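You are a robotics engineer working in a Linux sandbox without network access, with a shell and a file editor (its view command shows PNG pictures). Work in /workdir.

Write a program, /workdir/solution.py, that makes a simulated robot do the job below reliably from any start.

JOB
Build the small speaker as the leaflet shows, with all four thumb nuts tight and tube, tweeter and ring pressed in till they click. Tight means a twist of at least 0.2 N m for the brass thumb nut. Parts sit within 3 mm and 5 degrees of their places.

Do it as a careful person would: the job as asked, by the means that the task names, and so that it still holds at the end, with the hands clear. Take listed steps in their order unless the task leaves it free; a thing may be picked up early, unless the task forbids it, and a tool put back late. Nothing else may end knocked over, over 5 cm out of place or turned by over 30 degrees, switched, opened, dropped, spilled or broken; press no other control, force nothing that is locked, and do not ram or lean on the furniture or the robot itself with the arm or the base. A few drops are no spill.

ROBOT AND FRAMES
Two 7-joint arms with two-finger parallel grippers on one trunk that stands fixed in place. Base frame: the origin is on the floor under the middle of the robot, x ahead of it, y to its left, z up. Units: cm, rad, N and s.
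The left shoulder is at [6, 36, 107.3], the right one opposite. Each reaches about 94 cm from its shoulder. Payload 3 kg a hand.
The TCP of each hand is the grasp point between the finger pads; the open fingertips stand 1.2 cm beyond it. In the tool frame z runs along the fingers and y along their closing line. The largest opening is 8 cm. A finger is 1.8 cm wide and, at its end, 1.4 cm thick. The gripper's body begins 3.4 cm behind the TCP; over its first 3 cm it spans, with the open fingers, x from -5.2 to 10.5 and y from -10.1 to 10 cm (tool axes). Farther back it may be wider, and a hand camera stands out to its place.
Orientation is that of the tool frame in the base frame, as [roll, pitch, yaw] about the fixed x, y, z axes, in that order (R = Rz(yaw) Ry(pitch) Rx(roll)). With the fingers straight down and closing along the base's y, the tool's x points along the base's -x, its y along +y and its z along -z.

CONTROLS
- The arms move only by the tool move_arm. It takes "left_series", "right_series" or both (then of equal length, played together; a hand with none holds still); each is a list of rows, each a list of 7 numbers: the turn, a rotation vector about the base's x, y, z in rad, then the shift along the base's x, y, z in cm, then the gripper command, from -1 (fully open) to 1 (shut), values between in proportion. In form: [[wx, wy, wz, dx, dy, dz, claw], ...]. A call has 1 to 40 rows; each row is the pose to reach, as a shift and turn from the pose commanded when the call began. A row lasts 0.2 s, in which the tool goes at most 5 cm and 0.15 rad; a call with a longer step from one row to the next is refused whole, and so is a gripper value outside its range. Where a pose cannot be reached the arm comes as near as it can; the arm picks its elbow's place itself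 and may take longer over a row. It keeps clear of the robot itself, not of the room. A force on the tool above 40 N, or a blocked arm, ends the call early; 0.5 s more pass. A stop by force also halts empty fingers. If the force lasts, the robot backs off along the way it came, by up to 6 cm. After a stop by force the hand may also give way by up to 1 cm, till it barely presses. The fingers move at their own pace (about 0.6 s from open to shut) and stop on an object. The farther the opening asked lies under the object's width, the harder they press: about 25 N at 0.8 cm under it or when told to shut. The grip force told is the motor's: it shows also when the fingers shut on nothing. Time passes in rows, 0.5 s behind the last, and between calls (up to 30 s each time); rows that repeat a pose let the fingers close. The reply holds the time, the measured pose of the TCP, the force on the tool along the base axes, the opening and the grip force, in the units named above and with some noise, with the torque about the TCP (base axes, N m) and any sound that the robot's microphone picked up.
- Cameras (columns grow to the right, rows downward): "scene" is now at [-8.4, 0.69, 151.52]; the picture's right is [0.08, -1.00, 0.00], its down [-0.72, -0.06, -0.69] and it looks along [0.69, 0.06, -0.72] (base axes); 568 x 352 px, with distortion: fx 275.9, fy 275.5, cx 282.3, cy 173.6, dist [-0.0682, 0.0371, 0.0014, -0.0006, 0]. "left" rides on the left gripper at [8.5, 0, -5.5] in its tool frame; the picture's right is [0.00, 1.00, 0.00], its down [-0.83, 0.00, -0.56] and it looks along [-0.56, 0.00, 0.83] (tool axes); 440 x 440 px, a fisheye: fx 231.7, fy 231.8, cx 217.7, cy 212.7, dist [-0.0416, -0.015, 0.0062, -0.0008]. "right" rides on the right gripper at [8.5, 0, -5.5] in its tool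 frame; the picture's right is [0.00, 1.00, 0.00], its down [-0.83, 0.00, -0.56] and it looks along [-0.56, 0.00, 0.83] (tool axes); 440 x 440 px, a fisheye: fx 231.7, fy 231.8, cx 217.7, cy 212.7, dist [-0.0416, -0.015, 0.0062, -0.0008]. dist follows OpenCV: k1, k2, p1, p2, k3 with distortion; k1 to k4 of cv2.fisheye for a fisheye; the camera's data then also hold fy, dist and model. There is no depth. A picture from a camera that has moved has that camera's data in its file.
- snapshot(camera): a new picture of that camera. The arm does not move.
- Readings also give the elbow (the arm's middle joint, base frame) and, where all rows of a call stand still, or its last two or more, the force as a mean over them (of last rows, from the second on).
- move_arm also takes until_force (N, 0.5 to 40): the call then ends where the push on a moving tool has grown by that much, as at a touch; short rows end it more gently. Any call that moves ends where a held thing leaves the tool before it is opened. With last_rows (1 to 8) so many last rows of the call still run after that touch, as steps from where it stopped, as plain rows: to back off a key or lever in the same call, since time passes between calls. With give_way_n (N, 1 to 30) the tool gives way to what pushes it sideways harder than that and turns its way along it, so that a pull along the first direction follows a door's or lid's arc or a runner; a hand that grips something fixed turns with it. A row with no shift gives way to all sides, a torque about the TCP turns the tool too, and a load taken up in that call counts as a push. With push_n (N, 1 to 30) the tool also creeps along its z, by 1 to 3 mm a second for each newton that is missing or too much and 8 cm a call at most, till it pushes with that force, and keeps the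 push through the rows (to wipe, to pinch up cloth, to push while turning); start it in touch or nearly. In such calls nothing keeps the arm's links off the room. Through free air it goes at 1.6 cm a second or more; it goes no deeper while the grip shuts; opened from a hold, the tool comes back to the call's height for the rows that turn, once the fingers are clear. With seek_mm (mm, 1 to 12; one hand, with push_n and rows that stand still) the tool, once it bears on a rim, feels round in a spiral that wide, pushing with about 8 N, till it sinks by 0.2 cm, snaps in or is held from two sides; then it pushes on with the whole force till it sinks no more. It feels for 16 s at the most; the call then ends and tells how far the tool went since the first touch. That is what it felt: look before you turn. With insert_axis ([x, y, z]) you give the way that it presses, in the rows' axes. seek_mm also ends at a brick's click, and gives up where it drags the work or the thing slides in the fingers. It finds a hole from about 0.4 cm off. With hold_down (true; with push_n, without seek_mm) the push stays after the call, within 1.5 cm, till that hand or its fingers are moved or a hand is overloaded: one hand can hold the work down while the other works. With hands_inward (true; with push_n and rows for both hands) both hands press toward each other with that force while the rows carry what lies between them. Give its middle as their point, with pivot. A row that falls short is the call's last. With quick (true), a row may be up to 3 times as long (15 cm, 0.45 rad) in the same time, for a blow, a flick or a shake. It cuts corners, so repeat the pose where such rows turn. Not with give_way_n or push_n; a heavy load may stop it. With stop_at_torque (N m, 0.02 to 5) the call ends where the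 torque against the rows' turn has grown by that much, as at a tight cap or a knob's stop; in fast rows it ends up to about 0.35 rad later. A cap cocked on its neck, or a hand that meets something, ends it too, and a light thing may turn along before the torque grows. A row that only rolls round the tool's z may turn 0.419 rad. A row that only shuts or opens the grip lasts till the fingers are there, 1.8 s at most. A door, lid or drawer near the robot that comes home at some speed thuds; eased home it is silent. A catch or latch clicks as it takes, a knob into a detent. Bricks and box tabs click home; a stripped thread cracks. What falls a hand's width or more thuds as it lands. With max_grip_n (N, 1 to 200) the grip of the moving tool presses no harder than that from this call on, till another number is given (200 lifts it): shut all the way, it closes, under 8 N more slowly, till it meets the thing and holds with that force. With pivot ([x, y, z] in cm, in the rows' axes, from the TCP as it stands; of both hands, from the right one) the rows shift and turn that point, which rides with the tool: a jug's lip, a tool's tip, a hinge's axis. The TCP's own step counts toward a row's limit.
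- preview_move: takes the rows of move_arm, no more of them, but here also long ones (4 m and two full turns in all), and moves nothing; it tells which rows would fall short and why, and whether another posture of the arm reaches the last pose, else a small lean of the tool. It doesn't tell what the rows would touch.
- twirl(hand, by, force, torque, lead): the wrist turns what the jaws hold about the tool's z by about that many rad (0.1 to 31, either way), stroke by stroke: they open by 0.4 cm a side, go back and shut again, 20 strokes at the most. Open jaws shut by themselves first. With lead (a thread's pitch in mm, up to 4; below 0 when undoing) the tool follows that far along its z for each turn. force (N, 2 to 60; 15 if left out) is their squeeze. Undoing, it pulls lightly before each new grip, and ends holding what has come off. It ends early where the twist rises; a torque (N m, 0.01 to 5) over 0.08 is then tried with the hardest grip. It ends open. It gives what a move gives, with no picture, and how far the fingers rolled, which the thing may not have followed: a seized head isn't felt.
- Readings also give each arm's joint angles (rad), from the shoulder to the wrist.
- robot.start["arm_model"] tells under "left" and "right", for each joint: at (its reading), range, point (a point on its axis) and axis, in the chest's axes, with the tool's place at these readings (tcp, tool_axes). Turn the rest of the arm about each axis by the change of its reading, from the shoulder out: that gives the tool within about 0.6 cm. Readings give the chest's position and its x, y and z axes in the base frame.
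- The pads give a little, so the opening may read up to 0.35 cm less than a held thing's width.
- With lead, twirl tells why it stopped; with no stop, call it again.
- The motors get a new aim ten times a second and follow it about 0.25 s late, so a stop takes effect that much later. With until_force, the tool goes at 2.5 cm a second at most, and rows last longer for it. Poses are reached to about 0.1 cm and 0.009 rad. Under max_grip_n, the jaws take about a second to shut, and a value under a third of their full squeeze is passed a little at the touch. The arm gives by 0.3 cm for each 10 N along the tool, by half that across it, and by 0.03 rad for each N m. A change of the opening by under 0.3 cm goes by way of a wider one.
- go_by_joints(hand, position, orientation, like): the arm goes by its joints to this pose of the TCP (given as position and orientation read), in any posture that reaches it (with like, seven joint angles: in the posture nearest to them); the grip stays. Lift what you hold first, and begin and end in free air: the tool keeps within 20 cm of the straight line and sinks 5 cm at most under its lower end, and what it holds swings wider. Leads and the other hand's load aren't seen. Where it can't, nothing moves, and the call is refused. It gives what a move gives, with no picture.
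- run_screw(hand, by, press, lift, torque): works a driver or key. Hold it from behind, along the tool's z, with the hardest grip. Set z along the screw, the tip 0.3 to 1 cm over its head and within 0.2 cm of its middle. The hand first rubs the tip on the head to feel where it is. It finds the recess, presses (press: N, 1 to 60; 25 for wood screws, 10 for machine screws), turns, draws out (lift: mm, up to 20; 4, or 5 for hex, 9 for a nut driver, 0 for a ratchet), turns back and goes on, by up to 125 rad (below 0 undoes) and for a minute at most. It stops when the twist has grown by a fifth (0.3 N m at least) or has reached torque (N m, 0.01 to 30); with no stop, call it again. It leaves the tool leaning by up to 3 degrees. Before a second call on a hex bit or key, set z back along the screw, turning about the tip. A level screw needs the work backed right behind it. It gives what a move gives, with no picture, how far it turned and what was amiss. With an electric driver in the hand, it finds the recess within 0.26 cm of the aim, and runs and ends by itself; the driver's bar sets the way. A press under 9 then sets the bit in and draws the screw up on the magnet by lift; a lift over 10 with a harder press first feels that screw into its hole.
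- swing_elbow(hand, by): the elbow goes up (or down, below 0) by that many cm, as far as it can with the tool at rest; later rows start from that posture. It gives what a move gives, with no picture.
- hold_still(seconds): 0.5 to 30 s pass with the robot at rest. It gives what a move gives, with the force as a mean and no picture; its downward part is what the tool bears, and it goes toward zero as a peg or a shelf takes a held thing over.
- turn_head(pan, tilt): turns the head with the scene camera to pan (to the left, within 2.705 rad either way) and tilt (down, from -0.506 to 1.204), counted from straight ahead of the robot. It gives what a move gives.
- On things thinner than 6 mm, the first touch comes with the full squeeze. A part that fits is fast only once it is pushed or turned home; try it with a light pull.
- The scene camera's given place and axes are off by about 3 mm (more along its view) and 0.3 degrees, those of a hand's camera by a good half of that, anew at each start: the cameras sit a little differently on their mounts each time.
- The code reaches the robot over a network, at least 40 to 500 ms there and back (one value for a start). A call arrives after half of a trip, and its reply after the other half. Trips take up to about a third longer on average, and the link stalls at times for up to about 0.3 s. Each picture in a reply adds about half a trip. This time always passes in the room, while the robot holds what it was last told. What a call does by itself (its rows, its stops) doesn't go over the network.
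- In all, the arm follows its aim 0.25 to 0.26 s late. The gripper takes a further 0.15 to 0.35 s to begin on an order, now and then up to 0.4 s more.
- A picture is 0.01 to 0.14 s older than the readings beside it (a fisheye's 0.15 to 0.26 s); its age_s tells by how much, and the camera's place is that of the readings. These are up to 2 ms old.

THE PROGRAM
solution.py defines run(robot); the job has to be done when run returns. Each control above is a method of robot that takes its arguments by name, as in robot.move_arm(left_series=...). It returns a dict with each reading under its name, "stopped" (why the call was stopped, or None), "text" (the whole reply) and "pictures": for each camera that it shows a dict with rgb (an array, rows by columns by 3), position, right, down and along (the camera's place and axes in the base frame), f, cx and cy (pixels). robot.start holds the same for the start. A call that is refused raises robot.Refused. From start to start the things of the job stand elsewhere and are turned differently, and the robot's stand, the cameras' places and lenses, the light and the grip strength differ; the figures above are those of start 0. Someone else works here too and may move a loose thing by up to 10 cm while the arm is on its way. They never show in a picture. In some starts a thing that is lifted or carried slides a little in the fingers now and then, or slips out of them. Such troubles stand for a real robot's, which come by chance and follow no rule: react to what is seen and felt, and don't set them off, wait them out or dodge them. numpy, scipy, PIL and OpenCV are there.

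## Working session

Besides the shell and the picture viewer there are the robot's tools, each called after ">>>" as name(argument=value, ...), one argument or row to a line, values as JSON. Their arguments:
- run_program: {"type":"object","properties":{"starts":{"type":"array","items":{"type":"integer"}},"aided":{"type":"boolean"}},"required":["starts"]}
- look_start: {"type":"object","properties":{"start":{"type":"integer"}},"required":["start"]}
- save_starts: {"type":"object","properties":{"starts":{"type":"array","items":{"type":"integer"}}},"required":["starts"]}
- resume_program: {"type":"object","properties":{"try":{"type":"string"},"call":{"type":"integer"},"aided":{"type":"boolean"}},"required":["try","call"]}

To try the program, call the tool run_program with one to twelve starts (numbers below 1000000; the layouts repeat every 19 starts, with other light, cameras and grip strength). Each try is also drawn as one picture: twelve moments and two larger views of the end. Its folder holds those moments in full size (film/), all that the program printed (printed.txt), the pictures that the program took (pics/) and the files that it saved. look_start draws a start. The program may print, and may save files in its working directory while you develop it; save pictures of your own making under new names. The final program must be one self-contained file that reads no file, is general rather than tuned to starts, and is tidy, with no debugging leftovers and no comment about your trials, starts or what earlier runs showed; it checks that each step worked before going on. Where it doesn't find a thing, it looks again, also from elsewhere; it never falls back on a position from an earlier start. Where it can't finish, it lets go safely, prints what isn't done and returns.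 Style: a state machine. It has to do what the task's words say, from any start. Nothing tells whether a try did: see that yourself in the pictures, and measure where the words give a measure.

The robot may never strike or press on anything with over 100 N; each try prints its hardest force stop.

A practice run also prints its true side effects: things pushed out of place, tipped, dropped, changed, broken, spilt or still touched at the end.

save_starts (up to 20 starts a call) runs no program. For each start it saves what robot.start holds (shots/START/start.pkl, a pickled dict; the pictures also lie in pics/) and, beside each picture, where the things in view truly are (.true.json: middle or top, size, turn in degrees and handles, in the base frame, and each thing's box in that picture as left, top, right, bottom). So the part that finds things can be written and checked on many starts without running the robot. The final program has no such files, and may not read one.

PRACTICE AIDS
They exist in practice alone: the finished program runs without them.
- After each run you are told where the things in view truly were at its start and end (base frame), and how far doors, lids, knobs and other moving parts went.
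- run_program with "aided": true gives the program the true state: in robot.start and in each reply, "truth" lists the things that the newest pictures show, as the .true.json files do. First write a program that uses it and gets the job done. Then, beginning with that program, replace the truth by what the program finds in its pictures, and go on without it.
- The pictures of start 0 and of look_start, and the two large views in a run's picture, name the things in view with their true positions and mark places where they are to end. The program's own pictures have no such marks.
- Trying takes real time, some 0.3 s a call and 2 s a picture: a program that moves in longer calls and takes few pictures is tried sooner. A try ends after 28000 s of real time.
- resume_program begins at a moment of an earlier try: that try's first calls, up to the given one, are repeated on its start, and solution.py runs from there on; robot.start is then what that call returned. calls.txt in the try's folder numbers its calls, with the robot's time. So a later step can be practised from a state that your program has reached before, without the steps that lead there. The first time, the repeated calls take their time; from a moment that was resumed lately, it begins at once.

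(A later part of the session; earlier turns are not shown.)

View /workdir/runs/043_start521/film.png

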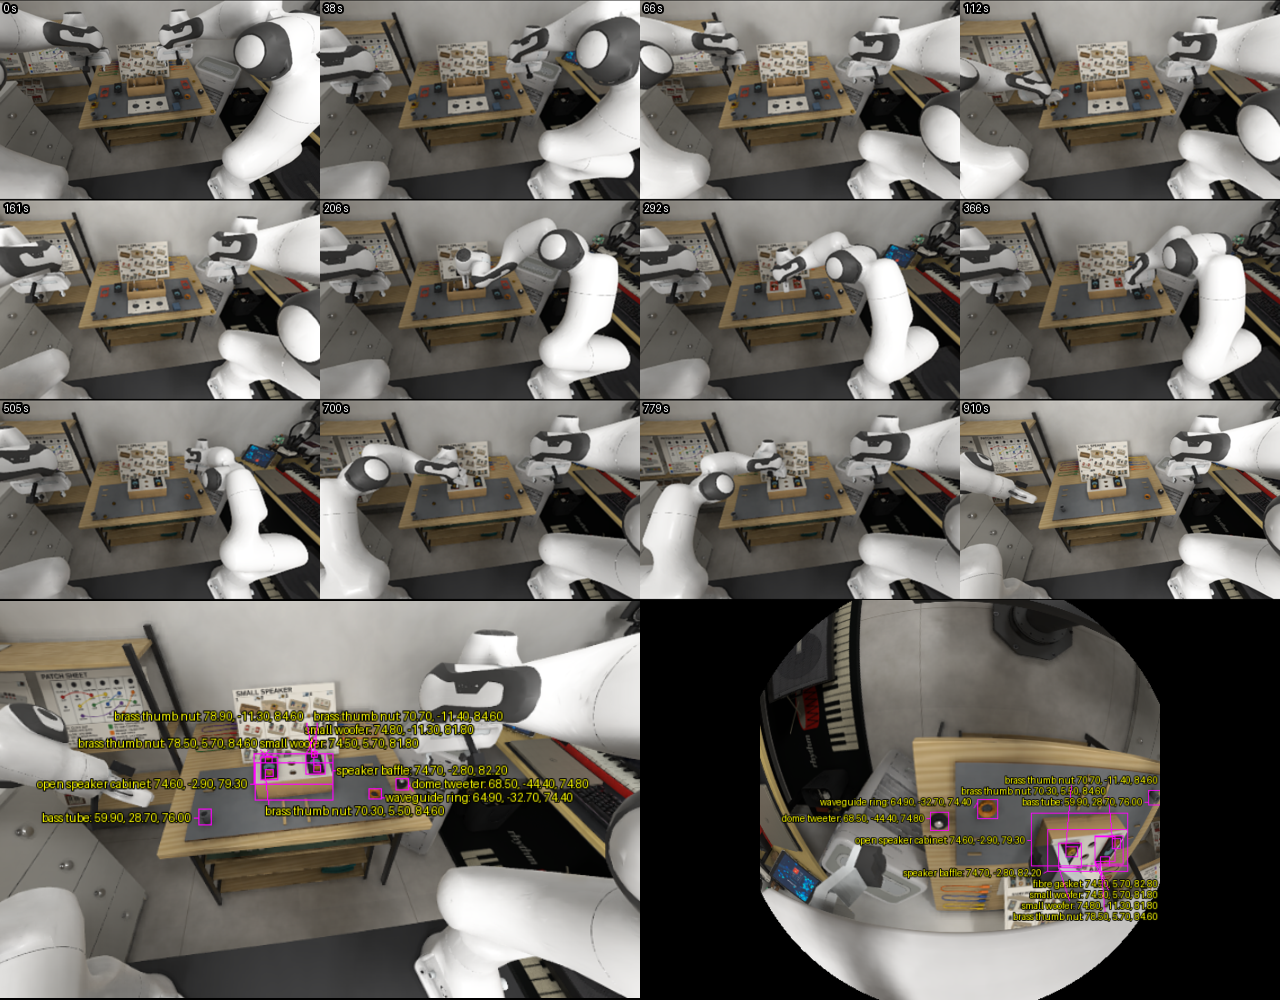

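```bash
cd /workdir; cat dev/src/60_arms.py; cat dev/src/75_plans.py
```

```text
# ---------------------------------------------------------------- the arms

UPPER_ARM, FOREARM, HAND_LENGTH = 32.7, 39.3, 20.7
REACH = 71.2  # cm from the shoulder to the wrist, a little short of the stretched arm
BACK_BEND = 0.38  # rad that the wrist is asked to bend up from the forearm's line
GIVE = 0.05  # cm that the tool gives along its axis for each N
ROLL = 2.45  # rad that the last joint is asked to turn to either side
ELBOW_UP = [-0.1, -0.6, 0.0, 2.6, 0.0, 1.1, -0.1]  # joint angles of an arm at rest


class Trouble(Exception):
    """A step did not go as it should."""


def tool_pose(p, yaw=0.0, lean=(0, 0, 0)):
    """Fingers down, turned by yaw, then leaned by a level rotation vector."""
    return Pose(p, turn(lean) @ turn(UP * yaw) @ DOWN)


class Arm:
    """One arm with its gripper and its camera."""

    def __init__(self, robot, readings, side):
        self.robot = robot
        self.readings = readings
        self.side = side
        self.sign = 1 if side == "left" else -1
        self.shoulder = np.array([6.0, 36.0 * self.sign, 107.3])
        self.camera = Camera()
        self.opening = 8.0
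        self.load = None
        self.held = None
        self.held_gap = 0.0
        self.rest = tool_pose([42, 40 * self.sign, 108])
        self.aim = self.pose
        self.doubt = 0.5

    @property
    def pose(self):
        roll, pitch, yaw = self.readings[self.side + "_orientation"]
        return Pose(self.readings[self.side + "_position"], turn(UP * yaw) @ turn(EY * pitch) @ turn(EX * roll))

    @property
    def gap(self):
        return self.readings[self.side + "_finger_gap"]

    @property
    def force(self):
        return np.array(self.readings[self.side + "_force"], float)

    @property
    def twist(self):
        """The torque against a clockwise turn, as seen from above."""
        return self.readings[self.side + "_ft_torque"][2]

    @property
    def splay(self):
        """How far the elbow has drifted aside from the upright plane through shoulder and wrist."""
        return abs((self.readings[self.side + "_elbow"] - self.shoulder) @ self.outward(self.wrist(self.pose)))

    def call(self, control, **arguments):
        reply = getattr(self.robot, control)(**arguments)
        self.readings.update((key, value) for key, value in reply.items() if key != "pictures")
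        sounds = str(reply.get("heard", ""))
        self.readings["clicks"] += sounds.count("snap") - sounds.count("pop")
        if control == "move_arm":
            self.follow_aim(np.array(arguments[self.side + "_series"])[:, :6], reply["stopped"], arguments)
        if self.load and (self.gap < self.held_gap - 0.7 or "left the tool" in str(reply.get("stopped"))):
            part, self.load = self.load, None
            part.last_seen = self.pose.p
            raise Trouble(f"the {part.kind.name} slipped out of the fingers")
        return reply

    def follow_aim(self, rows, stopped, options):
        """Keep track of the commanded pose: rows count from it, and the measured pose scatters about it."""
        pose = self.pose
        steps = np.vstack(np.linspace(np.vstack([0 * rows[0], rows[:-1]]), rows, 16)) if stopped else rows[-1:]
        aim = min((self.aim.turned(step[:3]).shifted(step[3:]) for step in steps), key=pose.distance_to)
        if "push_n" in options:
            aim = aim.shifted(aim.axis * (aim.local(pose.p)[2] + GIVE * max(0, -self.force @ aim.axis)))
        if "seek_mm" in options or "now the measured" in str(stopped) or pose.distance_to(aim) > 0.7:
            aim, self.doubt = pose, 0.5
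        elif rows.any() and not stopped and norm(self.force) < 2.5:
            aim, self.doubt = aim.toward(pose, self.doubt), max(0.12, self.doubt / (1 + self.doubt))
        self.aim = aim

    def lean_and_yaw(self, pose):
        """The tool's lean, and its yaw as the wrist has to turn for it."""
        lean = swing(-UP, pose.axis)
        middle = -0.95 * self.sign
        return lean, middle + wrap(Pose(R=turn(-lean) @ pose.R @ DOWN).yaw - middle)

    def wrist(self, pose):
        """The place of the wrist's joint, which lies beside the tool's axis, toward the shoulder."""
        back = pose.p - HAND_LENGTH * pose.axis
        return back + 8.8 * unit((self.shoulder - back) @ (np.eye(3) - np.outer(pose.axis, pose.axis)))

    def spare_reach(self, pose):
        return REACH - np.linalg.norm(self.wrist(pose) - self.shoulder, axis=-1)

    def bearing(self, point):
        return math.atan2(point[1] - self.shoulder[1], point[0] - self.shoulder[0])

    def outward(self, point):
        """The axis of the lean that brings the wrist nearer to the shoulder."""
        return np.cross(unit(flat(point - self.shoulder)), UP)

    def middle_yaw(self, point):
        """The tool's yaw at this point when the last joint stands in the middle of its range."""
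        return self.bearing(point) - self.sign * math.pi / 4

    def wrist_bend(self, pose):
        """The angle from the forearm's line down to the tool's axis, with the elbow up."""
        line = self.wrist(pose) - self.shoulder
        span = norm(line)
        forearm = math.acos((span ** 2 + FOREARM ** 2 - UPPER_ARM ** 2) / (2 * FOREARM * span)) - math.asin(line[2] / span) + 0.21
        return math.atan2(-pose.axis[2], pose.axis @ unit(flat(line))) - forearm

    def reaches(self, pose):
        lean, yaw = self.lean_and_yaw(pose)
        from_other_hand = norm(flat(pose.p - HAND_LENGTH * pose.axis - self.rest.p * [1, -1, 1]))
        return (abs(yaw - self.middle_yaw(pose.p)) < ROLL + 0.2 - 0.7 * norm(lean) and self.spare_reach(pose) > 0
                and self.wrist_bend(pose) > -BACK_BEND and from_other_hand > 22)

    def within_reach(self, pose):
        while self.spare_reach(pose) < 1 and norm(flat(self.shoulder - pose.p)) > 30:
            pose = pose.shifted(unit(flat(self.shoulder - pose.p)))
        return pose

    def way(self, start, goals, pace=4.0):
        """Poses from the start through the goals, one for each row."""
        poses = []
        for a, b in zip([start, *goals], goals):
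            (lean_a, yaw_a), (lean_b, yaw_b) = self.lean_and_yaw(a), self.lean_and_yaw(b)
            angle = norm(lean_b - lean_a) + abs(yaw_b - yaw_a)
            count = max(1, math.ceil(max(norm(b.p - a.p) / pace, angle / min(0.14, pace / 8)) - 0.01))
            poses += [tool_pose(a.p + (b.p - a.p) * s, yaw_a + (yaw_b - yaw_a) * s, lean_a + (lean_b - lean_a) * s)
                      for s in np.arange(1, count + 1) / count]
        return poses

    def row(self, rotation=(0, 0, 0), shift=(0, 0, 0)):
        return [float(value) for value in (*rotation, *shift, 1 - self.opening / 4)]

    def rows(self, poses):
        """As many of the poses as one call takes."""
        start = self.aim
        near = itertools.takewhile(lambda pose: start.angle_to(pose) < 2.9, poses[:40])
        return [self.row(turn_of(pose.R @ start.R.T), pose.p - start.p) for pose in near]

    def play(self, rows, **options):
        return self.call("move_arm", **{self.side + "_series": rows}, **options)

    def move(self, *goals, pace=4.0, rest=0, **options):
        """Go through the goals; gives why the move was stopped, or None."""
        poses = self.way(self.aim, goals, pace)
        poses += poses[-1:] * rest
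        while True:
            rows = self.rows(poses)
            stopped = self.play(rows, **options)["stopped"]
            if not stopped and "push_n" not in options and self.pose.distance_to(poses[len(rows) - 1]) > 1:
                raise Trouble("the arm fell short of its goal")
            poses = self.way(self.aim, poses[len(rows):], pace)
            if stopped or not poses:
                return stopped

    def feel(self, goal, pace=0.5, force=4):
        """Go toward the goal till something is touched."""
        return self.move(goal, pace=pace, until_force=force)

    def raise_elbow(self):
        """At rest, turn the elbow back on top, where the shoulder has room to turn both ways."""
        with contextlib.suppress(self.robot.Refused):
            self.call("go_by_joints", hand=self.side, position=self.readings[self.side + "_position"],
                      orientation=self.readings[self.side + "_orientation"], like=ELBOW_UP)
            self.aim, self.doubt = self.pose, 0.5

    def roll_rows(self, angle, step=0.4, shift=(0, 0, 0)):
        """Rows that turn the upright tool by this angle, clockwise as seen from above."""
        count = math.ceil(abs(angle) / step)
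        return [self.row(-UP * angle * (k + 1) / count, shift) for k in range(count)]

    def grip(self, opening, **options):
        self.opening = min(8.0, max(0.0, opening))
        self.play([self.row()], **options)

    def take(self, part, held):
        self.load, self.held, self.held_gap, part.pose = part, held, self.gap, None

    def look(self):
        return View(self.call("snapshot", camera=self.side)["pictures"][self.side], self.camera, self.gap)


# ---------------------------------------------------------------- planning

def lattice(blocks):
    points = []
    for _, _, x, y, z0, z1, a, b in blocks:
        runs = [np.linspace(c - h, c + h, math.ceil(h * 1.8) + 1) for c, h in ((x, a), (y, b))]
        points += itertools.product(*runs, (z0, z1))
    return np.array(points)


HAND_BODY = lattice(hand_blocks(0)[8:])
SHUT_FINGERS = lattice(hand_blocks(0.01)[:8])
PINCH = Pose(UP * 0.8)  # where the fingertips hold a part, in the tool frame
STRIPS = np.array([-10.2, 0, 0.7])  # the middle of the baffle's rest, in the mat's frame
TALLEST = 5.6  # cm that a loose part stands above the mat
ELBOW_ROOM = Solid(rod(WHITE, 5.5, 0, 2))  # kept free about a part that is to be taken next
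SLIDE_COST, MOVE_COST = 1.0, 3.0  # of sliding the cabinet, and of setting a part down on the way
PASS_COST, SNATCH_COST = 7.0, 22.0  # of passing a part to the other hand, and of a rough grasp


def fingers(opening):
    return SHUT_FINGERS + np.sign(SHUT_FINGERS) * EY * opening / 2


def clearance(arm, pose, terrain, opening, margin=0.0, shifts=0.0):
    """How far the hand could sink from this pose, or from each shift of it, before it comes too near the terrain."""
    return np.minimum.reduce([terrain.room(pose(fingers(opening)) + shifts, 0.25 + margin),
                              terrain.room(pose(HAND_BODY) + shifts, 0.5 + margin) - 0.2,
                              terrain.room(arm.wrist(pose)[None] + shifts, 4) - 6.5])


def route(arm, goal, terrain):
    """Waypoints to above the goal that keep the hand and its load clear of everything.

    They also pass over any part that lies unknown, but a load is not lifted higher for that."""
    line = [arm.pose, *arm.way(arm.pose, [goal], 3.5)]
    points = np.vstack([HAND_BODY, fingers(arm.gap), fingers(arm.opening)])
    if arm.load:
        points = np.vstack([points, arm.held(arm.load.kind.solid.creases[0])])
    need = [pose.p[2] + max(0, 1.6 - terrain.room(pose(points), 2.5)) for pose in line]
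    safe = [terrain.mat.p[2] + TALLEST - (points @ pose.R[2]).min() for pose in line]
    need = np.maximum(need, np.minimum(safe, np.maximum.accumulate(need)) if arm.load else safe)
    heights = np.minimum(np.maximum.accumulate(need), np.maximum.accumulate(need[::-1])[::-1])
    return [pose.at_height(heights[max(0, k - 1):k + 2].max()) for k, pose in enumerate(line)] + [goal.at_height(need[-1])]


def vantage(arm, target, yaws, terrain, offset):
    """A pose with one of these yaws that has the target in clear view, at about this offset in the tool frame."""
    for (rise, lean), yaw in itertools.product(sorted(
            itertools.product((0, 3, 6, 10, 15), (0, 0.2, 0.4, 0.6, 0.8, -0.3)), key=lambda o: o[0] + 12 * abs(o[1])), yaws):
        pose = tool_pose([0, 0, 0], yaw, arm.outward(target) * lean)
        pose = pose.shifted(target - pose(offset) + UP * rise)
        sight = np.linspace(pose(CAMERA_MOUNT.p), target, 24)[:-4]
        if arm.reaches(pose) and clearance(arm, pose, terrain, 8, 1.5) > 1.5 and terrain.room(sight, 0.75) > 0:
            return pose
    return arm.within_reach(tool_pose(target + UP * 20, arm.bearing(target)))


def seat(arm, kind, place, held):
    """The tool's pose that puts a part, held so, at this place."""
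    wish = arm.middle_yaw(place.p) + ROLL if kind.solid is NUT else place.yaw
    spin = wish - arm.lean_and_yaw(place @ held.inverse())[1]
    if not kind.round:
        spin -= wrap(spin, kind.period)
    return place @ standing([0, 0, 0], spin) @ held.inverse()


def receiving_pose(taker, giver):
    """The pose in which the taker gets the giver's load in the proper grip, clear of the giver's fingers."""
    kind = giver.load.kind
    busy = giver.pose(fingers(giver.gap))

    def merit(pose):
        room = np.linalg.norm(pose(fingers(kind.width))[:, None] - busy, axis=2).min()
        return min(room, 1.5) - 0.1 * abs(taker.lean_and_yaw(pose)[1] - 0.35 * taker.sign)

    return max((giver.pose @ giver.held @ Pose(kind.grip.p, DOWN @ spin) for spin in kind.spins), key=merit)


def strain(arm, pose):
    """The cost of working at this pose: it grows as the arm comes to full stretch."""
    spare = arm.spare_reach(pose)
    return np.where(spare > 0, 2 * np.clip(1 - spare / 1.5, 0, 1) ** 2, np.inf)


class Grasp:
    """A way to take a part. A direct one allows fitting it; after any other it is set down for the taker.

    Before it can be used, its blockers have to be moved and the cabinet slid by its shift."""

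    def __init__(self, arm, part, pose, part_pose, width, square, cost, rough=False):
        self.arm = self.taker = arm
        self.part = part
        self.pose = pose
        self.approach = pose.shifted(2.5 * (UP - pose.axis))
        self.held = pose.inverse() @ part_pose
        self.width = width
        self.rough = rough
        self.opening = min(8.0, width + (1.1 if part.kind.solid is BAFFLE else 1.8))
        self.square = square
        self.cost = cost
        self.direct = False
        self.blockers = []
        self.shift = np.zeros(3)

    @property
    def ready(self):
        return not self.blockers and not self.shift.any()

    @property
    def inverted(self):
        """Whether the part is held by its underside, and large enough for the other hand to take it by its top."""
        return self.held.axis[2] > 0.92 and self.part.kind.solid is not NUT

    def like(self, other):
        return self.arm is other.arm and self.pose.angle_to(other.pose) < 0.25 and norm(self.pose.p - other.pose.p) < 2

    def clear_of_part(self):
        """Whether the open fingers get past the part to their hold, and the hand has room there."""
        solid = self.part.kind.solid
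        if self.square or solid is BAFFLE and not self.rough:
            return True
        hand = np.vstack([HAND_BODY, fingers(self.opening), fingers(self.width + 0.3)]) + UP * 0.1
        beside, across, depth = self.held(solid.creases[0]).T
        in_the_way = (abs(beside) < 0.9) & (abs(across) > self.opening / 2) & (-3.4 < depth) & (depth < 1.1)
< truncated lines 318-322 >
...f.arm, self.pose.toward(self.approach, share), terrain, self.opening, margin, shifts)
                       > least for share in ((0,) if self.pose.axis[2] < -0.99 else (0, 0.4, 1))], axis=0)


class Stands:
    """The shifts by which the cabinet can be slid, the first being none, with their costs and the parts in their way."""

    def __init__(self, bench, arms, handles):
        shifts = np.array([(0, 0, 0), *itertools.product(np.arange(-8, 5.1, 0.5), np.arange(-12, 12.1, 0.5), [0])])
        ways = np.linspace(0.25, 1, 4)[:, None, None] * shifts[:, None, None]
        aground = [part for part in bench.parts if part.pose and not bench.carries(part)]
        movable = [part for part in aground if part.kind.solid not in (BAFFLE, GASKET)]
        fixed = Terrain(bench.mat, [(part.kind.solid, part.pose) for part in aground if part not in movable])
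        rim = bench.cabinet(CABINET.creases[0][CABINET.creases[0][:, 2] < 0.01] + ways)
        free = (abs(fixed.height(rim, 0.25) - bench.mat.p[2]) < 0.3).all((1, 2))
        free &= np.any([arm.spare_reach((bench.cabinet @ grip).shifted(shifts @ bench.cabinet.R.T)) > 0.2
                        for arm, grip, _ in handles], axis=0) & (np.linalg.norm(shifts, axis=1) > 0.9)
        free[0] = True
        self.shifts = shifts[free] @ bench.cabinet.R.T
        self.costs = 0.03 * abs(shifts[free, 1]) + 0.04 * shifts[free, 0]
        for k, step in enumerate([step for step in bench.steps if not step.done][1:6]):
            place = bench.cabinet @ step.place @ step.kind.grip
            source = (bench.part_for(step).pose or place).p
            arm = min(arms, key=lambda arm: norm(source - arm.shoulder))
            self.costs += 0.3 * 0.8 ** k * np.minimum(strain(arm, place.shifted(self.shifts)), 1)
        self.costs += SLIDE_COST - self.costs.min()
        self.costs[0] = 0
        self.blocked = {}
        for part in movable:
            points = part.kind.solid.creases[0]
            points = bench.cabinet.local(part.pose(points[::len(points) // 80 + 1]))
            self.blocked[part] = (abs(points - ways[free])[..., :2] < CABINET.high[:2] + 0.3).all(3).any((1, 2))
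            self.blocked[part][0] = False

    def costs_with(self, prices):
        """The costs, with those of moving the parts in the way; some parts have their own prices."""
        return self.costs + sum(np.where(blocked, prices.get(part, MOVE_COST), 0) for part, blocked in self.blocked.items())


class Planner:
    """Chooses grasps, free spots and the cabinet's stand from what is known of the bench."""

    def __init__(self, bench, arms):
        self.bench = bench
        self.arms = arms

    def handles(self):
        """(arm, grip in the cabinet's frame, opening) for each hold by which the cabinet can be slid now."""
        bench = self.bench
        holds = [(standing([-5.65, 0, RIM], QUARTER) @ Pose(R=DOWN), 3.3)]
        if bench.closed:
            solid = BAFFLE if bench.loose("tube") else WOOFER
            holds = [(step.place @ step.kind.grip, step.kind.width + 1.1) for step in bench.steps if step.kind.solid is solid]
        holds = [(arm, grip @ standing([0, 0, 0], spin), opening)
                 for arm, (grip, opening), spin in itertools.product(self.arms, holds, (0, math.pi))]
        return [(arm, grip, opening) for arm, grip, opening in holds if arm.reaches(bench.cabinet @ grip)]

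    def candidates(self, arm, part, ground):
        """The grasps of the part that the arm reaches, at the cost of their own awkwardness."""
        kind, base = part.kind, part.pose
        thin = kind.solid is GASKET
        hover = -0.1 if thin else 0.12  # of the fingertips over the ground
        if kind.round:
            base = tool_pose(base.p, math.atan2(base.axis[1], base.axis[0]), swing(UP, base.axis + 1e-4 * EX)) @ Pose(R=DOWN)
        pitches = [0] if kind.solid is BAFFLE else np.radians(np.arange(-180, 180, 7.5))
        for number, (width, point, spins) in enumerate(kind.holds):
            pinch = base @ Pose(point, DOWN) @ PINCH
            skews = np.arange(-4, 5) * 0.08 if len(spins) == 2 else [0]
            for spin, pitch, skew in itertools.product(spins, pitches, skews):
                deeper = max(0, width / 2 * abs(skew) - 0.46)
                pose = pinch @ Pose(R=spin @ turn(EY * pitch)) @ Pose(UP * deeper, turn(EX * skew)) @ PINCH.inverse()
                if pose.axis[2] > -0.6 or not arm.reaches(pose):
                    continue
                square = not (number or pitch or skew)
                lift = 0 if square or thin and skew else np.clip(hover - ground.room(pose(fingers(width + 1)), 0.5), 0, 0.6)
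                lean, yaw = arm.lean_and_yaw(pose)
                cost = (MOVE_COST * (not square) + norm(lean) ** 2 + 12 * abs(skew) + 2 * lift + 0.3 * number
                        + 0.08 * abs(yaw - arm.bearing(pose.p)) + 0.3 * max(0, 1 - arm.spare_reach(pose))
                        + 0.004 * abs(pose.p[1] - arm.shoulder[1]))
                grasp = Grasp(arm, part, pose.shifted(UP * lift), base, width, square, cost)
                # Pitched far backward, the camera would meet the mat before the part stands upright.
                grasp.cost += PASS_COST if grasp.inverted else pitch ** 2 + max(0, 3 * (pitch - 0.45), -9 * (pitch + 0.8))
                bars_other_hand = grasp.inverted and not number and not kind.round
                if not bars_other_hand:
                    yield grasp

    def snatches(self, arm, part, ground):
        """As a last resort, rough grasps from above, in which the part may turn.

        To get deep into the open cabinet, the hand lies along it and dips one of its ends."""
        bench, solid = self.bench, part.kind.solid
        outline, middle = part.pose(solid.creases[0]), part.pose(solid.middle)
        pinches = [Pose(middle, turn(arm.outward(middle) * lean) @ spin) for spin in ANY_SPIN for lean in (0, 0.15, 0.3, 0.5)]
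        if bench.carries(part) and not bench.closed:
            heights = np.linspace(middle[2], outline[:, 2].max() - 0.35, 3)
            turns = itertools.product(np.linspace(-0.4, 0.4, 21), np.linspace(-0.2, 0.2, 7), (0, 0.1, -0.1))
            pinches = [Pose(middle, bench.cabinet.R @ turn(by)).at_height(z) for by in turns for z in heights]
        for pinch in pinches:
            pose = pinch @ Pose(R=DOWN) @ PINCH.inverse()
            pose = pose.shifted(UP * np.clip(0.12 - ground.room(pose(fingers(part.kind.width + 1)), 0.5), 0, 0.6))
            beside, across, depth = pose.local(outline).T
            across = across[(depth < 1.3) & (abs(beside) <= max(1.2, np.median(abs(beside))))]
            if len(across) and 1 < np.ptp(across) < 7.4 and arm.reaches(pose):
                width = np.ptp(across)
                cost = SNATCH_COST + pinch.tilt + 0.2 * (width + norm(pinch.p - middle))
                yield Grasp(arm, part, pose @ Pose(EY * (across.min() + width / 2)), part.pose, width, False, cost, rough=True)

    def grasp(self, part, step, favourite, refused, pinned):
        """The best grasp of the part, for this step or just to move it; None if there is none.

        It is by choice like the favourite and unlike the refused ones, and the pinned parts stay where they are."""
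        bench, kind = self.bench, part.kind
        whole, bare, housing = bench.terrain(part), Terrain(bench.mat, []), bench.terrain(*bench.parts)
        near = {other: Terrain(bench.mat, [(other.kind.solid, other.pose)]) for other in bench.parts
                if other.pose and 0 < norm(other.pose.p - part.pose.p) < 13 + other.kind.solid.radius}
        stands = Stands(bench, self.arms, [] if bench.carries(part) else self.handles())
        before = stands.costs_with(dict.fromkeys([part, *pinned], np.inf))
        onward = dict.fromkeys(self.arms, 0)
        if step:
            place = (bench.cabinet @ step.place @ kind.grip).shifted(stands.shifts)
            onward = {arm: (stands.costs_with({part: 0}) + strain(arm, place)).min() for arm in self.arms}
        shared = min(onward.values()) + 1 < max(onward.values()) and self.free_spots(kind, whole, *self.arms)
        grasps = [grasp for arm in self.arms for ways in (self.candidates, self.snatches) for grasp in ways(arm, part, bare)]
        for grasp in grasps:
            grasp.cost += 2 * sum(map(grasp.like, refused)) - 0.2 * bool(favourite and grasp.like(favourite))
        best, least = None, np.inf
        for grasp in sorted(grasps, key=lambda grasp: grasp.cost):
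            if grasp.cost >= least:
                break
            if not grasp.clear_of(whole):
                grasp.opening = min(8.0, grasp.width + 0.85)
            if not (grasp.clear_of(bare) and grasp.arm.reaches(grasp.approach) and grasp.clear_of_part()):
                continue
            grasp.blockers = [other for other, terrain in near.items() if not grasp.clear_of(terrain)]
            grasp.cost += sum(np.inf if other in pinned else MOVE_COST + 0.7 for other in grasp.blockers)
            grasp.cost += 0.25 * sum(not grasp.clear_of(whole, margin) for margin in (0.5, 1.5))
            if grasp.cost >= least:
                continue
            clear = grasp.clear_of(housing, 0.25, -stands.shifts[:, None])
            clear[0] = grasp.clear_of(housing)
            grasp.taker = min(self.arms, key=lambda arm: onward[arm] + (arm is not grasp.arm)) if shared else grasp.arm
            later = min(20, onward[grasp.taker] + (grasp.taker is not grasp.arm)) + MOVE_COST * grasp.square
            now = np.full(len(clear), np.inf)
            if step and grasp.square:
                now = strain(grasp.arm, seat(grasp.arm, kind, bench.cabinet @ step.place, grasp.held).shifted(stands.shifts))
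            costs = np.where(clear, grasp.cost + before + np.minimum(now, later), np.inf)
            k = costs.argmin()
            if costs[k] < least:
                best, least = grasp, costs[k]
                grasp.cost, grasp.shift, grasp.direct = least, stands.shifts[k], now[k] < later
                grasp.blockers += [other for other, blocked in stands.blocked.items() if blocked[k]]
        return best

    def drag_path(self, arm, part, place):
        """Poses of the tool that draw a pad, under the fingertips, as far toward the place as there is room; or None."""
        cabinet, terrain = self.bench.cabinet, self.bench.terrain(part)
        pad = standing(part.pose(PAD.middle) + UP * PAD.middle[2] / abs(part.pose.axis[2]), part.pose.yaw)
        spin = wrap(place.yaw - pad.yaw, math.pi)
        # A pad follows a turn only while it slides, so a turn comes with a detour toward the cabinet's middle.
        detour = unit(flat(cabinet.p - place.p)) * min(1.5, 15 * abs(spin)) * (abs(spin) > 0.04)
        way = [standing(place.p + by, pad.yaw + spin).at_height(pad.p[2]) for by in (detour, 0)]
        holds = sorted(itertools.product((0, -0.6, 0.6, -1.2, 1.2), (0, -0.7, 0.7, -1.3, 1.3), np.arange(-0.6, 0.61, 0.1)),
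                       key=norm)
        for share, margin, (x, y, yaw) in itertools.product((1, 0.5, 0.25), (0.25, 0), holds):
            start = tool_pose(pad([x, y, 1.2]), cabinet.yaw + yaw)
            path = [start] + [pad.toward(goal, share) @ pad.inverse() @ start for goal in way]
            if all(arm.reaches(pose) and clearance(arm, pose, terrain, arm.opening, margin) > -0.05
                   for pose in [start, *arm.way(start, path[1:], 0.8)]):
                return path
        return None

    def free_spots(self, kind, terrain, arm, taker):
        """(cost, point) for the spots on the mat where the arm can leave such a part for the taker; cheapest first."""
        level = self.bench.mat.p[2]
        size = kind.solid.high[1]
        spots = terrain.grid(self.bench.mat.p, MAT.high[:2], 1.5).reshape(-1, 3)
        grips = Pose(spots + kind.grip.p, DOWN)
        spare = np.minimum(arm.spare_reach(grips), taker.spare_reach(grips))
        free = (terrain.height(spots, size + 1.5) < level + 0.1) & (terrain.height(spots, -3.25) > level - 0.1)
        crowding = (CABINET.high[:2] + (9, 17) - abs(self.bench.cabinet.local(spots)[:, :2])).min(1).clip(0)
        costs = (0.3 * sum(terrain.height(spots, -margin) < level - 0.1 for margin in (4.5, 6.5)) + 0.3 * (spare < 3)
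                 + 0.25 * sum(terrain.height(spots, size + margin) > level + h for margin, h in ((3.5, 0.5), (6, 3)))
                 + 0.15 * crowding)
        return [(costs[k], spots[k]) for k in np.argsort(costs) if free[k] and spare[k] > 1]

    def layings(self, arm, taker, terrain):
        """(cost, pose of the tool) for the ways to leave the load: on a free spot or, the baffle, on its strips."""
        mat, kind = self.bench.mat, arm.load.kind
        if kind.solid is BAFFLE:
            for nearer, tilt in itertools.product((0.6, 2, 3.5), np.arange(0, 0.45, 0.05)):
                yield tilt + 0.05 * nearer, mat @ resting(BAFFLE, turn(-EY * tilt), STRIPS - EX * nearer) @ arm.held.inverse()
            return
        spots = sorted(((cost + 0.015 * norm(spot - arm.pose.p) + (norm(flat(spot - arm.pose.p)) < 4), spot)
                        for cost, spot in self.free_spots(kind, terrain, arm, taker)), key=lambda option: option[0])
        slant = swing(-UP, arm.held.axis)
        for (cost, spot), spin, tilt in itertools.product(
                spots[:25] + spots[25::4], np.arange(0, 6.2, math.pi / 6), np.arange(0, norm(slant) + 0.01, 0.12)):
            R = turn(UP * spin) @ (turn(-unit(slant) * tilt) @ arm.held.R).T
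            pose = resting(kind.solid, R @ arm.held.R, spot) @ arm.held.inverse()
            if pose.axis[2] < -0.65 and arm.reaches(pose) and arm.spare_reach(pose.shifted(-4 * pose.axis)) > 0:
                yaw = arm.lean_and_yaw(pose)[1]
                # A part that may fall back is laid so that the hand can then take it the other way round.
                one_way = tilt > 0.4 and abs(yaw - arm.middle_yaw(spot)) < 1
                yield cost + 3 * tilt + one_way + 0.08 * abs(yaw - arm.bearing(spot)), pose

    def set_down_pose(self, arm, taker, waiting):
        """The tool's pose that stands the load, as upright as may be, out of the way of the waiting grasps."""
        bench, kind = self.bench, arm.load.kind
        terrain = Terrain(bench.mat, bench.bodies() + [(ELBOW_ROOM, Pose(grasp.part.pose.p)) for grasp in waiting]
                          + [(CABINET, bench.cabinet.shifted(grasp.shift)) for grasp in waiting])
        options = sorted(self.layings(arm, taker, terrain), key=lambda option: option[0])
        outline = arm.held(kind.solid.creases[0])
        return next((pose for margin in (1.25, 0.5) for _, pose in options
                     if terrain.room(pose(outline), margin + 0.5) > -0.1
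                     and clearance(arm, pose, terrain, arm.gap + 1.5, margin) > -0.2 * (kind.solid is GASKET)
                     and terrain.room(pose(HAND_BODY), 0.5 + margin) > 0.6), None)
```

```bash
cd /workdir; sed -n 1,330p dev/src/80_job.py
```

```text
# ---------------------------------------------------------------- the job, as a state machine

SEATED, TIGHT = 0.12, 0.2  # N m at which a nut bears on the woofer, and at which it is tight
THREAD_PITCH = 0.1
PATIENCE = 10  # troubles borne on one step
MEETING = (54, 0, 98)  # where the hands pass a part
CLICKING = (TUBE, TWEETER, RING)


class Job:
    """Each state is a method that does one thing, checks it, and returns the next state or raises Trouble."""

    def __init__(self, robot):
        self.robot = robot
        self.readings = {**robot.start, "clicks": 0}
        self.arms = [Arm(robot, self.readings, side) for side in ("right", "left")]
        self.bench = Bench()
        self.planner = Planner(self.bench, self.arms)
        self.step = self.part = self.grasp = self.goal = None
        self.begin_step()

    def begin_step(self):
        self.troubles = self.rounds = self.searches = self.surveys = self.tries = self.nudges = 0
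        self.failed_grasps = []
        self.waiting = []
        self.stuck = []
        self.readings["clicks"] = 0

    def run(self):
        state = self.find_bench
        while state:
            try:
                state = state()
            except (Trouble, self.robot.Refused) as trouble:
                print(f"{self.step.title if self.step else 'start'}: {trouble}")
                self.troubles += 1
                if state in (self.locate, self.pick) and self.grasp:
                    self.failed_grasps.append(self.grasp)
                endings = {self.finish: self.withdraw, self.withdraw: None}
                state = endings.get(state, self.recover if self.troubles <= PATIENCE else self.finish)
        undone = [step.title for step in self.bench.steps if not step.done]
        print("Not done: " + ", ".join(undone) if undone else "The speaker is built.")

    # ---- moving and looking

    @property
    def place(self):
        return self.bench.cabinet @ self.step.place

    def use(self, arm):
        if arm is not self.arm:
            self.park()
            self.arm = arm

    def park(self):
        self.travel(self.arm.rest)
        if self.arm.splay > 7:
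            self.arm.raise_elbow()

    def travel(self, goal, rest=0):
        """Go over everything to the goal, and by feel where it lies close to something."""
        arm = self.arm
        waypoints = route(arm, goal, self.bench.terrain())
        high = waypoints[-1].p[2] > goal.p[2] + 0.1
        if arm.move(*waypoints, rest=0 if high else rest) or high and arm.feel(goal):
            raise Trouble("the hand met something on its way")

    def look_from(self, pose):
        self.arm.opening = 8.0
        self.travel(pose, rest=2)
        return self.arm.look()

    def look_at(self, target, offset, turns):
        """Pictures of the target, one for each of these turns of the hand."""
        terrain, arm = self.bench.terrain(), self.arm
        return [self.look_from(vantage(arm, target, arm.bearing(target) - arm.sign * (t + np.array([0, 0.3, -0.3])),
                                       terrain, offset)) for t in turns]

    def nearest_arm(self, point):
        return min(self.arms, key=lambda arm: norm(point - arm.shoulder) - 4 * (arm is self.arm))

    def sight_cabinet(self, views):
        """Bring the cabinet's pose up to date; False if the pictures don't show it where it was."""
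        bench, arm = self.bench, self.arm
        others = bench.loose_bodies() + ([(arm.load.kind.solid, views[-1].tool @ arm.held)] if arm.load else [])
        riders = [(solid, place) for solid, place in bench.fittings if solid is not PAD]
        pose = fit(bench.housing, bench.cabinet, views, others, ON_GROUND, (9, 5, 2.5, 2), riders)
        if edge_support(bench.housing, pose, views, others + [(solid, pose @ place) for solid, place in riders]) < 0.3:
            return False
        bench.cabinet = pose.levelled().at_height(bench.cabinet.p[2])
        return True

    def sight_load(self, view):
        """Bring up to date how the load sits in the fingers."""
        solid, before = self.arm.load.kind.solid, view.tool @ self.arm.held
        spin = 0.05 if solid is BOARD else 0.01
        sag = 0.02 * (solid is BAFFLE)
        firm = stiffness((0.2, 0.03, 0.01 + 5 * sag), (0.002 + sag, 0.002 + sag, spin), view.tool.R)
        slack = stiffness((0.5, 0.03, 0.5), (0.005, 0.25, 3 * spin), view.tool.R)
        best = Sighting(solid, fit(solid, before, [view], belief=firm), [view])
        slips = [(0, 0)] if best.good else itertools.product((0, 0.4), (0, 0.2, -0.2, 0.45, -0.45))
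        starts = [view.tool @ PINCH @ Pose(UP * z, turn(EY * a)) @ PINCH.inverse() @ self.arm.held for z, a in slips]
        slid = max((sight(solid, start, [view], belief=slack) for start in starts), key=lambda seen: seen.edges + seen.colour)
        if slid.edges + slid.colour > best.edges + best.colour + 0.15:
            best = slid
        self.arm.held = view.tool.inverse() @ best.pose

    def let_go(self, play):
        """Open the fingers by this much; the load is then a loose part again."""
        arm = self.arm
        if arm.load:
            arm.load.pose = arm.pose @ arm.held
            arm.load = None
        arm.grip(arm.gap + play)

    # ---- states: getting to know the bench

    def find_bench(self):
        for arm in self.arms[::-1]:
            arm.move(arm.pose.at_height(max(arm.pose.p[2], 100)), arm.rest)
        for gaze in (None, (0, 0.8), (0.3, 0.9), (-0.3, 0.9), (0, 0.55), (0, 1.1)):
            if gaze:
                self.arm.call("turn_head", pan=gaze[0], tilt=gaze[1])
            if self.bench.find_from_afar(View(self.robot.snapshot(camera="scene")["pictures"]["scene"], Camera())):
                return self.survey
        raise Trouble("the cabinet and the baffle are not in sight")

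    def calibrate_camera(self):
        """Learn how this arm's camera sits from pictures of the baffle and the cabinet, and find both more exactly."""
        arm, bench = self.arm, self.bench
        baffle = bench.loose("baffle")[0]
        views = []
        for yaw, lean, eye in ((0, 0.3, (-17, 3, 17)), (0, -0.45, (0, 0, 21)), (-1.3, -0.2, (-2, 6, 21)),
                               (-2.6, -0.2, (6, 3, 22)), (-0.5, 0, (6, 0, 24))):
            pose = Pose(R=turn(UP * yaw * arm.sign) @ turn(-EY * lean) @ DOWN)
            pose = pose.shifted(baffle.pose.p + np.multiply(eye, (1, arm.sign, 1)) - pose(CAMERA_MOUNT.p))
            views.append(self.look_from(arm.within_reach(pose)))
        seen = best_pose(BAFFLE, [baffle.pose.R, baffle.pose.R @ turn(UP * math.pi)], baffle.pose.p, views[1:4],
                         radius=2, heights=(-1.6, -0.8, 0, 0.8), belief=LEVEL)
        drift = seen.pose.p - baffle.pose.p
        cabinet = fit(CABINET, bench.cabinet.shifted(drift), views, belief=ON_GROUND, reaches=(8, 4))
        cabinet, pose = calibrate(arm.camera, views, [(CABINET, cabinet), (BAFFLE, seen.pose)])
        if min(edge_support(BAFFLE, pose, [view]) for view in views[:4]) < 0.4:
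            arm.camera.seat = Pose()
            raise Trouble("the pictures of the baffle disagree")
        balance(arm.camera, views, pose)
        bench.mat = bench.mat.shifted(cabinet.p - bench.cabinet.p)
        bench.cabinet, baffle.pose = cabinet, pose

    def survey_views(self, variant):
        """Pictures of this arm's side of the table, each variant from other places."""
        arm = self.arm
        spots = [(-4.5, 20), (4.5, 33), (-4.5, 44), (-13.5, 33)] + [(-13, 6), (9, 10)] * (variant > 0)
        yaw = -arm.sign * (0, 0.9, -0.5, 1.8)[variant % 4]
        return [self.look_from(arm.within_reach(tool_pose(self.bench.mat([x, y * arm.sign, 26 - 2 * (variant % 3)]), yaw)))
                for x, y in spots]

    def survey(self):
        bench = self.bench
        views, levels = [], []
        for arm in self.arms:
            self.use(arm)
            self.calibrate_camera()
            levels.append(bench.cabinet.p[2])
            views += self.survey_views(0)
        bench.cabinet = bench.cabinet.levelled().at_height(np.mean(levels))
        bench.mat = fit(MAT, bench.mat.at_height(np.mean(levels)), views, bench.bodies(), ON_GROUND)
        bench.find_parts(views, bench.mat.p, TABLE, KINDS.values())
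        return self.choose

    def review(self):
        """Make sure that nothing has come into the hand's way, and that the cabinet has not been pushed."""
        bench = self.bench
        spot = np.append(self.arm.pose.p[:2], bench.terrain().height(self.arm.pose.p, 1.5))
        views = self.look_at(spot, (5, 0, 16), (-0.5, 0.7))
        bench.follow_parts(views, spot)
        bench.find_parts(views, spot, 12, KINDS.values())
        views = self.look_at(bench.cabinet(UP * RIM), (5, 0, 16), [0])
        return self.choose if self.sight_cabinet(views) else self.find_cabinet

    def find_cabinet(self):
        """The cabinet is not where it was: look for it from the head."""
        bench = self.bench
        self.travel(self.arm.rest.at_height(bench.mat.p[2] + 22))
        view = View(self.robot.snapshot(camera="scene")["pictures"]["scene"], Camera())
        seen = sweep(bench.housing, bench.cabinet, [view])
        if seen.edges > 0.3:
            bench.cabinet = seen.pose.at_height(bench.cabinet.p[2])
        raise Trouble("the cabinet had to be looked for")

    def search(self):
        """Look for a missing part: where it was last, then all over the table."""
        bench, part = self.bench, self.part
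        self.searches += 1
        if part.last_seen is not None and self.searches % 3:
            spot, part.last_seen = part.last_seen, None
            spot = np.append(spot[:2], bench.terrain().height(spot, 1.5))
            self.use(self.nearest_arm(spot))
            views = self.look_at(spot, (5, 0, 16), (-0.5, 0.7))
            self.sight_cabinet(views)
            fallen_in = Sighting(part.kind.solid, self.place, views, bench.bodies())
            if part.kind is self.step.kind and fallen_in.good:
                part.pose = self.place
            elif part.kind.solid is BAFFLE:
                part.pose = bench.find_baffle(views, spot)
            for on_top in (False, True):
                bench.find_parts(views, spot, 15, [part.kind], on_top)
            return self.choose
        self.surveys += 1
        for arm in sorted(self.arms, key=lambda arm: arm is not self.arm):
            self.use(arm)
            views = self.survey_views(self.surveys)
            for on_top in (False, True):
                bench.find_parts(views, bench.mat.p, TABLE + 6 * (self.surveys > 1), [part.kind], on_top)
            if part.pose:
                return self.choose
        self.troubles += 2
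        raise Trouble(f"a {part.kind.name} is nowhere to be seen")

    # ---- states: taking a part

    def plan_grasp(self, favourite=None):
        self.grasp = self.planner.grasp(self.part, None if self.waiting else self.step, favourite, self.failed_grasps,
                                        self.stuck + [grasp.part for grasp in self.waiting])
        return self.grasp

    def choose(self):
        """Go for a part just lost, else for that of the next step or for what has to be moved out of its way."""
        self.step = next((step for step in self.bench.steps if not step.done), None)
        self.rounds += 1
        if not self.step or self.rounds > 2 * PATIENCE:
            return self.finish
        if self.arm.splay > 14:
            self.park()
        lost = [part for part in self.bench.parts if not part.pose and part.last_seen is not None]
        self.part = lost[0] if lost else self.bench.part_for(self.step)
        if not self.part.pose:
            return self.search
        self.waiting = []
        while self.plan_grasp() and self.grasp.blockers:
            self.waiting.append(self.grasp)
            self.part = self.grasp.blockers[0]
        return self.slide_cabinet if self.grasp and not self.grasp.ready else self.locate

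    def slide_cabinet(self):
        """Draw the cabinet over the mat, into reach or out of the hand's way."""
        bench, shift = self.bench, self.grasp.shift
        arm, grip, opening = max(self.planner.handles(), key=lambda handle: min(
            handle[0].spare_reach((bench.cabinet @ handle[1]).shifted(by)) for by in (0, shift)))
        self.use(arm)
        arm.opening = opening
        self.travel((bench.cabinet @ grip).shifted(UP * 4), rest=2)
        if not self.sight_cabinet([arm.look()]):
            return self.find_cabinet
        goal = bench.cabinet @ grip
        arm.move(goal.shifted(UP * 2), pace=1)
        arm.feel(goal)
        if norm(arm.pose.p - goal.p) > 0.3:
            raise Trouble("the fingers missed their hold on the cabinet")
        arm.grip(0)
        if arm.gap > 0.7:
            arm.move(arm.pose.shifted(shift), pace=0.6)
            bench.cabinet = bench.cabinet.shifted(flat(arm.pose.p - goal.p))
        arm.grip(arm.gap + 0.7)
        arm.move(arm.pose.shifted(UP * 2), arm.pose.shifted(UP * 6), pace=1.5, rest=1)
        return self.choose if self.sight_cabinet([arm.look()]) else self.find_cabinet

    def sight_part(self, views):
        """Bring the part's pose up to date; False if the last picture doesn't show it there."""
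        part, solid = self.part, self.part.kind.solid
        others = self.bench.bodies(part)
        seen = sight(solid, part.pose, views, others)
        if not seen.good or seen.pose.tilt > 0.3 and len(views) < 3:
            foot = np.append(part.pose(solid.middle)[:2], part.pose(solid.creases[0])[:, 2].min())
            seen = max(seen, identify(part.kind, foot, views, others))
        if solid in LOOK_ALIKE:
            seen = max(seen, sight(solid, seen.pose @ LOOK_ALIKE[solid], views, others))
        if not seen.fair or Sighting(solid, seen.pose, views[-1:], others).absent:
            part.last_seen, part.pose = part.pose.p, None
            return False
        off = seen.middle - self.place(solid.middle)
        if part.kind is not self.step.kind or seen.pose.tilt > 0.4 or off[2] > 0.17 or norm(flat(off)) > 0.5:
            part.pose = self.bench.settle(part, seen, views)
        elif solid is PAD:
            part.pose = sight(solid, seen.pose.levelled().at_height(self.place.p[2]), views, others, ON_GROUND).pose
        else:
            part.pose = standing(self.place.p, seen.pose.yaw)  # so low, its pegs, studs or hole leave it no play
        return True

    def next_in_place(self):
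        """The state that goes on with the part where it lies; None if it has to be picked up."""
        part, solid = self.part, self.part.kind.solid
        off = self.place.inverse() @ part.pose
        if solid is NUT and norm(flat(off.p)) < 0.35 and off.tilt < 0.15 and off.p[2] < 0.5:
            self.goal = tool_pose(self.place(UP * off.p[2] + self.step.kind.grip.p))
            return self.reach_nut
        if solid is PAD and self.bench.carries(part) and off(solid.middle)[2] < 2.3:
            return self.nudge_pad
        if self.step.misfit(self.bench.cabinet, part.pose) < 1:
            return self.press if solid in CLICKING else self.check
        return None

    def locate(self):
        """Look at the part and its neighbours from close by, last from where the hand goes in."""
        part, grasp = self.part, self.grasp
        top = part.pose(part.kind.solid.middle) + UP * part.kind.solid.middle[2]
        self.use(grasp.arm if grasp else self.nearest_arm(top))
        arm = self.arm
        if grasp:
            yaws = arm.lean_and_yaw(grasp.pose)[1] + np.array([0.9, -0.9, 1.4, -1.4, 0.55, -0.55]) * arm.sign
            views = [self.look_from(vantage(arm, top, yaws, self.bench.terrain(), (2, 0, 7)))]
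            views.append(self.look_from(grasp.approach))
        else:
            views = self.look_at(top, (3, 0, 8), (-0.5, 0.6))
        for _ in range(3):
            if not self.sight_part(views):
                raise Trouble(f"the {part.kind.name} is not where it was")
            self.bench.follow_parts(views, part.pose.p, part)
            if not self.waiting and self.next_in_place():
                return self.next_in_place()
            grasp = self.plan_grasp(grasp)
            if not grasp:
                self.stuck = self.stuck + [part] if self.waiting else []
                raise Trouble(f"the {part.kind.name} cannot be gripped as it lies")
            if not grasp.ready:
                return self.choose
            if norm(grasp.arm.pose.p - grasp.approach.p) < 1.5 and grasp.arm.pose.angle_to(grasp.pose) < 0.3:
                break
            self.use(grasp.arm)
```

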